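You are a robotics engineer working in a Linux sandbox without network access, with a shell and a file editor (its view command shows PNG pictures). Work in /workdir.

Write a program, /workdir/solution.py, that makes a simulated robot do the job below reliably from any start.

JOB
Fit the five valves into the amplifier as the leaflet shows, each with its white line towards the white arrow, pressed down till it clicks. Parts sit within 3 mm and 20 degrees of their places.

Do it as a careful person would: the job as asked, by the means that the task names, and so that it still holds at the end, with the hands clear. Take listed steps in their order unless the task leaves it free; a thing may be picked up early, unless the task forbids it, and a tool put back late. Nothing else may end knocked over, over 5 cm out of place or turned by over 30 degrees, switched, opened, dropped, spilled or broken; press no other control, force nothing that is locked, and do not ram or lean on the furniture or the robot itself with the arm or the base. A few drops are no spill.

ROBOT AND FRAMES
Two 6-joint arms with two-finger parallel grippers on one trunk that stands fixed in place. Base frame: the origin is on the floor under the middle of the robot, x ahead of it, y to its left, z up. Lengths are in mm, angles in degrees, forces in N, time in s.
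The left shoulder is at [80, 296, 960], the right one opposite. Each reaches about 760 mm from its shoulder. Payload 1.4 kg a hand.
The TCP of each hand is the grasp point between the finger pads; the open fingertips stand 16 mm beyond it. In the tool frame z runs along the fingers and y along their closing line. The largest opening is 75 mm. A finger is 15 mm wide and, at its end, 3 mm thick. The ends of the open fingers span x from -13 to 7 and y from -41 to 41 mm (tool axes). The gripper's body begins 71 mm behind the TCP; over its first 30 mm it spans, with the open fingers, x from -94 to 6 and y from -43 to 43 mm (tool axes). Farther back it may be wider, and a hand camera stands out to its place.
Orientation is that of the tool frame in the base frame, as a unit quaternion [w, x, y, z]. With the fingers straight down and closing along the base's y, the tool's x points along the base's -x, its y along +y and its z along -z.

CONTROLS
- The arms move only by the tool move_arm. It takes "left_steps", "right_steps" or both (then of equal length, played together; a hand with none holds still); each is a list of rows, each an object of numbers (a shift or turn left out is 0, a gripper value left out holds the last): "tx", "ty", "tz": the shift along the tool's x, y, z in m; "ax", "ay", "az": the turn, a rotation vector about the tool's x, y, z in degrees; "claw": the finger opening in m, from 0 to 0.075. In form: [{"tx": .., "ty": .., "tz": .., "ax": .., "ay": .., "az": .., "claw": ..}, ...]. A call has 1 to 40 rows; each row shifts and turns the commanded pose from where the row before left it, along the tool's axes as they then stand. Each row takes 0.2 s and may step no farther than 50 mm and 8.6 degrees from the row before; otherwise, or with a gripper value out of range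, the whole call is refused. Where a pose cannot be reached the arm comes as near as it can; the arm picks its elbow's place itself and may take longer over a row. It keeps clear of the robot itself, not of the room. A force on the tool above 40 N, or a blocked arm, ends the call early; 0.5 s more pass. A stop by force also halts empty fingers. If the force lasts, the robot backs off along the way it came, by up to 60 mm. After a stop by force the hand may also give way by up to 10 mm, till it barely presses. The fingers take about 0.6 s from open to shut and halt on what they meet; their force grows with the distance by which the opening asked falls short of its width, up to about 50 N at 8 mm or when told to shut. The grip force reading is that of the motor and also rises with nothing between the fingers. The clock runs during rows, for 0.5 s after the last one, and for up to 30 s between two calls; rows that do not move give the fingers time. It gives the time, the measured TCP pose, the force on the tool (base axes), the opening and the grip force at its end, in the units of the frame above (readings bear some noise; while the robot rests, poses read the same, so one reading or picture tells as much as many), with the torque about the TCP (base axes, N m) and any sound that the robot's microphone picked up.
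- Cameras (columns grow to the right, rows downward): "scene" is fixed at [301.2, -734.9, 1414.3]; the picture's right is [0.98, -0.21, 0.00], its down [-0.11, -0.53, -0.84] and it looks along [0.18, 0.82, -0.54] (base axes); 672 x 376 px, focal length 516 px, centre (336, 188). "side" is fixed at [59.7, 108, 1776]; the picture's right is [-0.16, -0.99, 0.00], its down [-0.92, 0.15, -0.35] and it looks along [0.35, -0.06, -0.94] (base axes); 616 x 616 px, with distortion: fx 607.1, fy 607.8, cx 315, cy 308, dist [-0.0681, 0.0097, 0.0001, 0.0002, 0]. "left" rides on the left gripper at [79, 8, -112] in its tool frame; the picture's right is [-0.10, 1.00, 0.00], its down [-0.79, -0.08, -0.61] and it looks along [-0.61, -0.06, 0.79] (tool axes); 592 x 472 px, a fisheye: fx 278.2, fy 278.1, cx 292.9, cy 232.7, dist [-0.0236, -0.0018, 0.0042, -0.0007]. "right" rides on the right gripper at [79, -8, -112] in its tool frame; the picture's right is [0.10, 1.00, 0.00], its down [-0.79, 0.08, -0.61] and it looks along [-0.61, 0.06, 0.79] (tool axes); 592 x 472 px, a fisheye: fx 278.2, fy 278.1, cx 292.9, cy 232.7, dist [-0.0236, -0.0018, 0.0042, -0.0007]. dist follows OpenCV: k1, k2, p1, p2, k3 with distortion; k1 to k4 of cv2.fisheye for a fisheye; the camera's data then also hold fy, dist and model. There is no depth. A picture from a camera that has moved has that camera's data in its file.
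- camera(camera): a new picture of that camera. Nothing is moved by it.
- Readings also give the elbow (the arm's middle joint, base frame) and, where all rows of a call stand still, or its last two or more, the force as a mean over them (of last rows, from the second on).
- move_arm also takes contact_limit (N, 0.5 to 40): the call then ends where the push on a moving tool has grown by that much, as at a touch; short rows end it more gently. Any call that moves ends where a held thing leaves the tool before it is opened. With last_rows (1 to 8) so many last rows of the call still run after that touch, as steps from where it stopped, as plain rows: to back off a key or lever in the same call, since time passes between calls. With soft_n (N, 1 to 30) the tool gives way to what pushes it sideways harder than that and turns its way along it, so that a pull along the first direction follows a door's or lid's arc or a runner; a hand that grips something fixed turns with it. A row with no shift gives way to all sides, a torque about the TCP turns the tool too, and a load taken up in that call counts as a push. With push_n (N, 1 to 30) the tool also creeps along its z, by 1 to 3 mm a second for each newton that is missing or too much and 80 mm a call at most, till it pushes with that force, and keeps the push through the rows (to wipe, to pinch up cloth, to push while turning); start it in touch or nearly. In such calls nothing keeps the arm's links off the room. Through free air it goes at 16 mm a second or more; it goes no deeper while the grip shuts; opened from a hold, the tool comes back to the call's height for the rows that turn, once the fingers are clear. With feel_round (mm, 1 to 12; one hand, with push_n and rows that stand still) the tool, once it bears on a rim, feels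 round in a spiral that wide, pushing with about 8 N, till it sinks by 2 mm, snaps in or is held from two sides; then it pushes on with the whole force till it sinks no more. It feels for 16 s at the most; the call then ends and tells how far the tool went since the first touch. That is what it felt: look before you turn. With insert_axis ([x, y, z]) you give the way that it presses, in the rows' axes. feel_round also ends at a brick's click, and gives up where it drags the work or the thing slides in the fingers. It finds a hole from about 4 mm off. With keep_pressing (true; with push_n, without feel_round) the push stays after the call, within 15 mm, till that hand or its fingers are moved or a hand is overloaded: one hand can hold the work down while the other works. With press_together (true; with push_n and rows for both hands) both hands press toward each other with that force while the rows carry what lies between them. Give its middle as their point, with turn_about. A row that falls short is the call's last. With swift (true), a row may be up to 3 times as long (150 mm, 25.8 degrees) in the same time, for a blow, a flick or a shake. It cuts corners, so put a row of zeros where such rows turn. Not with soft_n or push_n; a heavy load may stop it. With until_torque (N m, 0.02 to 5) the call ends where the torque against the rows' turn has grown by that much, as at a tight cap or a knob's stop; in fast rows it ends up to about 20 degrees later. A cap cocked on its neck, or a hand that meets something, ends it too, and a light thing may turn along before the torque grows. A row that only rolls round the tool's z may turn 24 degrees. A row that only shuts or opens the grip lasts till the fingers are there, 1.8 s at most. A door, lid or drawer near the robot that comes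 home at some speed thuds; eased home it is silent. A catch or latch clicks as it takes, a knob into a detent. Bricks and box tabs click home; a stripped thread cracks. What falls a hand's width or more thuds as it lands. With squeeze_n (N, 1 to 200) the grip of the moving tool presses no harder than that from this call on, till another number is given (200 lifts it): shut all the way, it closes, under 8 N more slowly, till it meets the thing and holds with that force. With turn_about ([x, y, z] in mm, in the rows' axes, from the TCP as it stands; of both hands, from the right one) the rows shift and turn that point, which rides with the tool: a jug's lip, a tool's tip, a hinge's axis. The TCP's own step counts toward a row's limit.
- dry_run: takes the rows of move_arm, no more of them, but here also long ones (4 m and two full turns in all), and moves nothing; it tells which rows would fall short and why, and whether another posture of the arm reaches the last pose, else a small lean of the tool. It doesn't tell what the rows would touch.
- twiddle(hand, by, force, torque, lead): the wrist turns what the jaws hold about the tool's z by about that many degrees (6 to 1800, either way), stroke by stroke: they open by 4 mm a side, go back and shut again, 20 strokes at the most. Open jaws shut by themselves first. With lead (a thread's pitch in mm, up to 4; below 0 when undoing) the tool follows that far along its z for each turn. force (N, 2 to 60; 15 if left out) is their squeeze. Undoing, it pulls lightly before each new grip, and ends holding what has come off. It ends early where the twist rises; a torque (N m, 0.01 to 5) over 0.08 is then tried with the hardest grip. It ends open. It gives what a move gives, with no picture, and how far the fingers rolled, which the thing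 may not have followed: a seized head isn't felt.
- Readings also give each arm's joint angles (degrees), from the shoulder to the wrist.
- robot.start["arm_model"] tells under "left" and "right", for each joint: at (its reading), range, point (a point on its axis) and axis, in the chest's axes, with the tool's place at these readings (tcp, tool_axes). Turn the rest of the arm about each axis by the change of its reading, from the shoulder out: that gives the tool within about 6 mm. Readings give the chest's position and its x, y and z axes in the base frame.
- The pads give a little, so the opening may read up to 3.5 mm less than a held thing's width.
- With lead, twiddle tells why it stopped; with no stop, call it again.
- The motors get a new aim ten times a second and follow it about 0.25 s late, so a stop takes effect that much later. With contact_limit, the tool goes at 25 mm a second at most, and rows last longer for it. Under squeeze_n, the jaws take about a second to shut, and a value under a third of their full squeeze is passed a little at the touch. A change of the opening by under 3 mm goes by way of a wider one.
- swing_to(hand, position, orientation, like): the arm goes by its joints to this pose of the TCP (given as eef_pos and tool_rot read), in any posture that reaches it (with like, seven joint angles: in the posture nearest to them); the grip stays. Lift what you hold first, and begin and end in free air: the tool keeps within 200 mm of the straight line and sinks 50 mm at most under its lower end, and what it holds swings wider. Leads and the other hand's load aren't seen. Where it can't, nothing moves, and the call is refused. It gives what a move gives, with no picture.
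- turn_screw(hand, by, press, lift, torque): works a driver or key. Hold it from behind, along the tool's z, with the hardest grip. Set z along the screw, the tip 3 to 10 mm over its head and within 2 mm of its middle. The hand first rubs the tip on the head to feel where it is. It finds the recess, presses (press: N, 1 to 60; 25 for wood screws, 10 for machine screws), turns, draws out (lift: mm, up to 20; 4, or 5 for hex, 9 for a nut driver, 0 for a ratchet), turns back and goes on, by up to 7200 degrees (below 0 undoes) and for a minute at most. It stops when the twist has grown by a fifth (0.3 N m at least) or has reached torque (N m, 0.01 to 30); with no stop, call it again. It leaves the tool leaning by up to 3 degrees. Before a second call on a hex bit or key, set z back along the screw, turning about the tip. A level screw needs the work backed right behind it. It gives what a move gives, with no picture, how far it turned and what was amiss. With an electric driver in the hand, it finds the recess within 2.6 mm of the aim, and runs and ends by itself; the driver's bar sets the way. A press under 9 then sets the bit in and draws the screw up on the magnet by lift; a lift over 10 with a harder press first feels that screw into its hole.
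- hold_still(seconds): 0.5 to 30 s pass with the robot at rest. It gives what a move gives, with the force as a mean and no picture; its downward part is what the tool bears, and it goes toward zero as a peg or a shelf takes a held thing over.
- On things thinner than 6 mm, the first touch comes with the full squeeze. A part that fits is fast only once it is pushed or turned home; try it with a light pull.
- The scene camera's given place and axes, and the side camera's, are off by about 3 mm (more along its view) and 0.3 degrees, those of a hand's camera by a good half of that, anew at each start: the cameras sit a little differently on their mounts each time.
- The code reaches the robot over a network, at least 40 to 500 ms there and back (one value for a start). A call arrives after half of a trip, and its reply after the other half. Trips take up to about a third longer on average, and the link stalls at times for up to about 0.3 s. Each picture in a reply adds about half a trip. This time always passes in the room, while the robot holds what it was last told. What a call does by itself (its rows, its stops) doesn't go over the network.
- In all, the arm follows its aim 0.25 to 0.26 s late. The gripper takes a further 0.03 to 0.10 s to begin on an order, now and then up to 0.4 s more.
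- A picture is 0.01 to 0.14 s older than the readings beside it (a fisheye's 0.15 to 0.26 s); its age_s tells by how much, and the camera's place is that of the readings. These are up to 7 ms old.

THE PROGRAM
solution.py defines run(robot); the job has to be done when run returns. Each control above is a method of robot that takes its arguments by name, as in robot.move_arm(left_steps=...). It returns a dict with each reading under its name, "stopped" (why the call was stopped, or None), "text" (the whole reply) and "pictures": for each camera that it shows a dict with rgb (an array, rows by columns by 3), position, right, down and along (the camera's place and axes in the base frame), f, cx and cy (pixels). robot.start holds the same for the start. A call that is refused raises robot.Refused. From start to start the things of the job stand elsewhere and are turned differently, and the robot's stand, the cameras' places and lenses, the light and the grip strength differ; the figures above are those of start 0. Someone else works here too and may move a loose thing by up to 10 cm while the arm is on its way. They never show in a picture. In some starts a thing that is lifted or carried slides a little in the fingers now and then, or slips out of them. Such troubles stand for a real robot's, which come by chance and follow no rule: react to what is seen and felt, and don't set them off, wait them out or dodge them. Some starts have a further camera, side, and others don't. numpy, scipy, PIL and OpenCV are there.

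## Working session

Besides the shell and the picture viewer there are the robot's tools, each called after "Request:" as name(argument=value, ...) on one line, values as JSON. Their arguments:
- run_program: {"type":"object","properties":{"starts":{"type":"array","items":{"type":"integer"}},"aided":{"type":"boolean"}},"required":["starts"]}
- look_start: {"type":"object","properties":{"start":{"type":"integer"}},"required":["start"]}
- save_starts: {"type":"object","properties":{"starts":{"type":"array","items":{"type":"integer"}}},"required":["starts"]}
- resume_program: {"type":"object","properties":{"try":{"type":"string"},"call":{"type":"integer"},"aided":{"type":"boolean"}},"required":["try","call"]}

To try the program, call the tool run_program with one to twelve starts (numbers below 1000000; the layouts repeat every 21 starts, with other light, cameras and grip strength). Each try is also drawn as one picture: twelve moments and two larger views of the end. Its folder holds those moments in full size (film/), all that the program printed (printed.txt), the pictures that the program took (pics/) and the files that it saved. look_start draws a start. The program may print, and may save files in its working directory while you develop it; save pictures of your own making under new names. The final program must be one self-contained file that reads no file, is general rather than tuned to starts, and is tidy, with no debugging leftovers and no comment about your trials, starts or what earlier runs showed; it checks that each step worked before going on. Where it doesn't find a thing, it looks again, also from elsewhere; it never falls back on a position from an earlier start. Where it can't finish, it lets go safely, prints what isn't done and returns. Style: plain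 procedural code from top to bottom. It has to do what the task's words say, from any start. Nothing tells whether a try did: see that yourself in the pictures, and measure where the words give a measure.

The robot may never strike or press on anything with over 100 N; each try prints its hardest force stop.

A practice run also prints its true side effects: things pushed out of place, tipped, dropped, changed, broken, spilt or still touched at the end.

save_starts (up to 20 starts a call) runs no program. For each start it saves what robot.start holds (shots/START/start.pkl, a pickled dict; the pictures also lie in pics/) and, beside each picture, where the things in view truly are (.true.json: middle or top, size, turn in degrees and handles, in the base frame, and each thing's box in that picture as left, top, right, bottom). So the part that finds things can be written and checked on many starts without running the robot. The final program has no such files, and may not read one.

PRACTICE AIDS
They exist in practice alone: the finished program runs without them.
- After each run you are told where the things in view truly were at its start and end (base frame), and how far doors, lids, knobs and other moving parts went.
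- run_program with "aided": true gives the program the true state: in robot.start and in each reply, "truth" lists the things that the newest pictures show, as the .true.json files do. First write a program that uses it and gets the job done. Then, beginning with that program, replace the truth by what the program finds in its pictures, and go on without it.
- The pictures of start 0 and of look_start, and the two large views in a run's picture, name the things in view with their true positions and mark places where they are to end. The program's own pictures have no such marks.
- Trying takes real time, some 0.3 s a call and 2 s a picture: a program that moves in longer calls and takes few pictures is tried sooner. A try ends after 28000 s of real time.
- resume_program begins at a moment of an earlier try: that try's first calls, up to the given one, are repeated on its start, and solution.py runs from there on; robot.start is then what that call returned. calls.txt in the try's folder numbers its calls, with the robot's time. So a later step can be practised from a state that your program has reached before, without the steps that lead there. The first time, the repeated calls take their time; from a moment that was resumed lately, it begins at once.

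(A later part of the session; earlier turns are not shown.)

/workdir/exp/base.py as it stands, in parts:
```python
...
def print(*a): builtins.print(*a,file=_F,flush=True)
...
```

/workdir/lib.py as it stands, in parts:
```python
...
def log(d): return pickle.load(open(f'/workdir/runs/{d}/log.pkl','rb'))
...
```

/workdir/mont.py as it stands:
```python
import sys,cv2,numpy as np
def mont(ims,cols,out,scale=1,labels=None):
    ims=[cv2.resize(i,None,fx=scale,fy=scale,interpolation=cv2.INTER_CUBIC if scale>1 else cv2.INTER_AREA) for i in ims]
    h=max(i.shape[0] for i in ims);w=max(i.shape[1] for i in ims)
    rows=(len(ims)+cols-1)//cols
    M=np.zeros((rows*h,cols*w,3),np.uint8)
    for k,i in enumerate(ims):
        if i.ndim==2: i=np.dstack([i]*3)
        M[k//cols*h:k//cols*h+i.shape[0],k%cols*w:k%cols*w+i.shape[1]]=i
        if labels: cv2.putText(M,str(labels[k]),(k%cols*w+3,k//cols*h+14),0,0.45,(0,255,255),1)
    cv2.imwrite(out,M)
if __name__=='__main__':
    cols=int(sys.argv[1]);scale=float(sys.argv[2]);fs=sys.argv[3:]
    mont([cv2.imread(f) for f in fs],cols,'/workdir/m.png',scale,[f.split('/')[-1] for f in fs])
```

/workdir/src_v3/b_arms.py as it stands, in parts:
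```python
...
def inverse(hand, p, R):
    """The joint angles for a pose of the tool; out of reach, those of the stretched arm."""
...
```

```bash
cd /workdir; grep -h -o 'TEXT.*' runs/02[0-5]_*/log.txt | sed -E 's/[0-9]+(\.[0-9]+)?/N/g' | cut -c1-260 | sort | uniq -c | sort -rn | head -20; cat > t48.py <<'E'
from lib import *
Q=[]
for d in sorted(glob.glob('runs/02[2-5]_*')):
    try: L=log(d[5:])
    except Exception: continue
    for r in L:
        q=inverse(r['hand'],*r['read']);Q.append(q)
        if q[2]>135 or q[1]<-10: print(d[5:],r['n'],r['hand'][0],r['by'],q.round(),r['read'][0].round())
Q=np.array(Q);print(np.percentile(Q,[0,1,50,99,100],axis=0))
E
OMP_NUM_THREADS=1 python3 t48.py | tail -32
```

```text
     23 TEXT move_arm stops so far: N
     18 TEXT move_arm stops so far: N | stopped in row N (right hand): the arm was blocked; the commanded pose is now the measured one
     11 TEXT move_arm right joints allow a turn about the tool's z of: [N, -N]
     11 TEXT move_arm left joints allow a turn about the tool's z of: [N, -N]
     10 TEXT move_arm left hand out of reach, approached as far as the arm can: row N (row N: the arm would meet the robot's body; short by N mm and N degrees)
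      4 TEXT move_arm stops so far: N | stopped in row N (left hand): the arm was blocked; the commanded pose is now the measured one
      2 TEXT move_arm stopped in row N (right hand): the held thing left the tool; the commanded pose is now the measured one
      1 TEXT move_arm right hand out of reach, approached as far as the arm can: row N (row N: the arm would meet the other arm; short by N mm and N degrees) | right joints allow a turn about the tool's z of: [N, N]
      1 TEXT move_arm left hand out of reach, approached as far as the arm can: row N (row N: joint N at its end (N is at the shoulder); short by N mm and N degrees) | stops so far: N
025_start173 22 r ['advance', 'pick_up', 'place_camera'] [  9.   9. 137.  12.  70. -35.] [ 357. -220.  816.]
025_start173 23 r ['advance', 'pick_up', 'place_camera'] [  9.  10. 138.   9.  70. -36.] [ 359. -220.  810.]
025_start173 24 r ['advance', 'pick_up', 'place_camera'] [  9.  12. 138.   8.  70. -35.] [ 358. -220.  803.]
025_start173 25 r ['see_load', 'see_load', 'place_camera'] [  9.   6. 135.  16.  70. -35.] [ 360. -219.  836.]
025_start173 38 l ['inspect', 'look_at', 'place_camera'] [ 17. -12. 138.  16.  88.  -1.] [355. 204. 906.]
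025_start173 46 r ['inspect', 'look_at', 'place_camera'] [ 13. -15. 146.  16.  89.   0.] [ 321. -234.  873.]
025_start173 47 r ['advance', 'pick_up', 'place_camera'] [ 13.   2. 139.  10.  86.  -3.] [ 356. -221.  838.]
025_start173 48 r ['advance', 'pick_up', 'place_camera'] [ 13.   6. 141.   4.  86.  -4.] [ 356. -221.  818.]
025_start173 49 r ['advance', 'pick_up', 'place_camera'] [ 14.   7. 143.   1.  87.  -4.] [ 356. -222.  808.]
025_start173 50 r ['advance', 'pick_up', 'place_camera'] [ 13.   8. 144.  -2.  86.  -4.] [ 355. -222.  802.]
025_start173 51 r ['see_load', 'see_load', 'place_camera'] [ 13.   2. 141.   7.  86.  -4.] [ 355. -222.  834.]
025_start174 11 l ['inspect', 'look_at', 'place_camera'] [ 17. -10. 136.  19.  90.  -3.] [357. 213. 902.]
025_start174 33 l ['inspect', 'look_at', 'place_camera'] [ -2. -11. 137.  19.  90.  -3.] [364. 315. 904.]
025_start174 36 l ['advance', 'pick_up', 'place_camera'] [ -9.   9. 135.   6.  69. -37.] [402. 320. 833.]
025_start174 37 l ['advance', 'pick_up', 'place_camera'] [-10.  10. 135.   5.  68. -37.] [402. 320. 829.]
025_start179 211 l ['advance', 'pick_up', 'place_camera'] [ 23.  11. 135.  -7.  91.   5.] [411. 151. 839.]
025_start179 212 l ['advance', 'pick_up', 'place_camera'] [ 23.  12. 135.  -9.  91.   5.] [413. 151. 833.]
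025_start183 8 l ['survey', 'look_at', 'place_camera'] [ -5. -27. 124.  55.  83. -14.] [284. 311. 991.]
025_start183 10 r ['survey', 'look_at', 'place_camera'] [ 36. -14. 116.  51.  97.  12.] [ 292. -147.  986.]
025_start183 35 r ['inspect', 'look_at', 'place_camera'] [ 29. -11. 144.  12.  90.  -2.] [ 316. -162.  875.]
025_start183 116 r ['see_load', 'see_load', 'place_camera'] [ 20.   6. 138.   2. 109.  24.] [ 391. -222.  838.]
025_start183 117 r ['see_load', 'see_load', 'place_camera'] [ 19.   8. 139.  -2. 108.  23.] [ 393. -221.  828.]
025_start183 121 l ['survey', 'look_at', 'place_camera'] [ -6. -25. 123.  55.  82. -14.] [289. 310. 990.]
025_start183 123 r ['survey', 'look_at', 'place_camera'] [ 35. -13. 116.  51.  97.  12.] [ 293. -148.  987.]
025_start183 126 l ['survey', 'look_at', 'place_camera'] [ 13. -25. 123.  56. 100.  25.] [286. 260. 990.]
025_start183 128 r ['survey', 'look_at', 'place_camera'] [ 22. -12. 115.  52.  81. -23.] [ 320. -188.  985.]
025_start183 131 r ['inspect', 'look_at', 'place_camera'] [ 13.  -5. 139.  11.  90.  -2.] [ 370. -232.  874.]
[[ -33.2  -30.5   30.8  -22.9   32.9 -104.7]
 [ -17.   -12.1   35.    -8.8   43.7  -89.9]
 [  21.3   32.1   85.4   29.1   90.2    1.1]
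 [  57.9   64.1  140.6   66.   127.7   87.2]
 [  69.3   66.8  153.5   82.9  144.6  102.7]]
```

```bash
cd /workdir; n=$(grep -n "robot's body" runs/025_start171/log.txt | head -1 | cut -d: -f1); sed -n "$((n-28)),$((n+3))p" runs/025_start171/log.txt | sed -E 's/ +/ /g' | cut -c1-260; grep -h VALVES runs/025_start171/log.txt | cut -c1-300; tail -1 runs/025_start171/log.txt
```

```text
  75.9  VALVES [('po', [425.0, 186.0, 805.0], 's'), ('sm', [549.0, 176.0, 810.0], 's'), ('po', [662.0, 332.0, 804.0], 's'), ('sm', [533.0, 294.0, 808.0], 's'), ('re', [470.0, 316.0, 815.0], 's')] {'xy': array([580., 242.]), 'yaw': 6}
 849.8   VALVES [('re', [473.0, 312.0, 818.0], 's'), ('po', [655.0, 328.0, 814.0], 's')] {'xy': array([584., 238.]), 'yaw': 6}
 986.9   VALVES [('re', [475.0, 306.0, 820.0], 's'), ('po', [664.0, 330.0, 804.0], 's')] {'xy': array([584., 238.]), 'yaw': 6}
1120.5   VALVES [('re', [472.0, 311.0, 818.0], 's'), ('po', [665.0, 331.0, 804.0], 's')] {'xy': array([584., 238.]), 'yaw': 6}
1544.8  END real 1891 [array([-0. ,  0.4, -1.5, -0.9, -0.9, -6.1, -0.7, -1.3,  3. ]), array([-0.5,  0.7, -1.1,  0.5, -0.5, -2. ,  0.7,  1.3,  3. ])] {'xy': array([ 634. , -102.6]), 'yaw': np.float64(-0.907810205559282), 'filled': 5}sed: invalid option -- '2'
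Usage: sed [OPTION]... {script-only-if-no-other-script} [input-file]...

  -n, --quiet, --silent
                 suppress automatic printing of pattern space
      --debug
                 annotate program execution
  -e script, --expression=script
                 add the script to the commands to be executed
  -f script-file, --file=script-file
                 add the contents of script-file to the commands to be executed
  --follow-symlinks
                 follow symlinks when processing in place
  -i[SUFFIX], --in-place[=SUFFIX]
                 edit files in place (makes backup if SUFFIX supplied)
  -l N, --line-length=N
                 specify the desired line-wrap length for the 'l' command
  --posix
                 disable all GNU extensions.
  -E, -r, --regexp-extended
                 use extended regular expressions in the script
                 (for portability use POSIX -E).
  -s, --separate
                 consider files as separate rather than as a single,
                 continuous long stream.
      --sandbox
                 operate in sandbox mode (disable e/r/w commands).
  -u, --unbuffered
                 load minimal amounts of data from the input files and flush
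                 the output buffers more often
  -z, --null-data
                 separate lines by NUL characters
      --help     display this help and exit
      --version  output version information and exit

If no -e, --expression, -f, or --file option is given, then the first
non-option argument is taken as the sed script to interpret.  All
remaining arguments are names of input files; if no input files are
specified, then the standard input is read.

GNU sed home page: <https://www.gnu.org/software/sed/>.
General help using GNU software: <https://www.gnu.org/gethelp/>.
```

```bash
cd /workdir; f=$(grep -l "robot's body" runs/02*/log.txt); echo $f; n=$(grep -n "robot's body" $f | head -1 | cut -d: -f1); sed -n "$((n-22)),$((n+2))p" $f | sed -E 's/ +/ /g' | cut -c1-260; grep -h VALVES $f | cut -c1-300|head; tail -1 $f
```

```text
runs/025_start172/log.txt
1070.0 advance -> False
1070.0 free_hand left
1071.5 free_hand right
1071.5 let_go right 14.0
1079.1 amp_in_place
1084.0 pic 144 r [ 451.5 -160.5 946.2] reg35 q0.60 s1.00 [-0. 0.7 1.5] [-0.1 0.2 0.1]
1084.0 survey
1097.4 pic 145 l [441.5 115.4 991.6] 
1101.6 pic 146 l [438. 259.2 988.2] 
1106.8 pic 147 l [281.3 308.8 995.9] 
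1113.2 pic 148 l [276.8 58.5 993.9] 
1128.5 pic 149 r [289.1 -91.1 992. ] 
1155.2 pic 150 l [431.4 66.3 993.7] reg35 q0.52 s0.98 [-3.9 0.4 2.1] [-0.2 1.2 1. ]
1160.4 pic 151 l [454.6 216.5 989.9] 
1166.0 pic 152 l [279.7 260.7 993.9] 
1171.5 pic 153 l [279.4 50.8 993. ] 
1187.2 pic 154 r [ 376.3 -216.8 994.8] reg35 q0.56 s1.00 [ 7.5 -0.9 5.9] [-0.4 1.3 -0.3]
1192.2 pic 155 r [ 349.7 -343.6 991.8] 
1205.8 pic 156 l [353.1 -49.5 976.4] 
1205.8 VALVES [('re', [263.0, 388.0, 776.0], 'L')] {'xy': array([428., 190.]), 'yaw': -4}
1205.8 advance ('rectifier', array([269.3, 440.7, 769.7])) 4
1205.8 inspect left ('rectifier', array([269.3, 440.7, 769.7])) 23.4
1223.3 TEXT move_arm left hand out of reach, approached as far as the arm can: row 24 (row 24: the arm would meet the robot's body; short by 5.0 mm and 1.0 degrees)
1235.3 pic 157 l [246.9 369.4 871.5] 
1235.3 SEE FAILED re [269.3 440.7 769.7] [ -7. -56.5] [0.19] False err [ 92.9 1009.6 756. ] tilt 84 z -14 dyaw ?
  86.3  VALVES [('po', [522.0, 229.0, 804.0], 's'), ('sm', [366.0, 138.0, 808.0], 's'), ('re', [516.0, 299.0, 816.0], 's'), ('po', [367.0, 313.0, 806.0], 's'), ('sm', [385.0, 250.0, 810.0], 's')] {'xy': array([420., 190.]), 'yaw': -4}
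 808.6   VALVES [('re', [522.0, 299.0, 817.0], 's'), ('po', [409.0, -143.0, 804.0], 's')] {'xy': array([424., 190.]), 'yaw': -4}
1205.8   VALVES [('re', [263.0, 388.0, 776.0], 'L')] {'xy': array([428., 190.]), 'yaw': -4}
1252.5  END real 1395 [array([0., 0., 0., 0., 0., 0., 0., 0., 0.]), array([0., 0., 0., 0., 0., 0., 0., 0., 0.])] None
```

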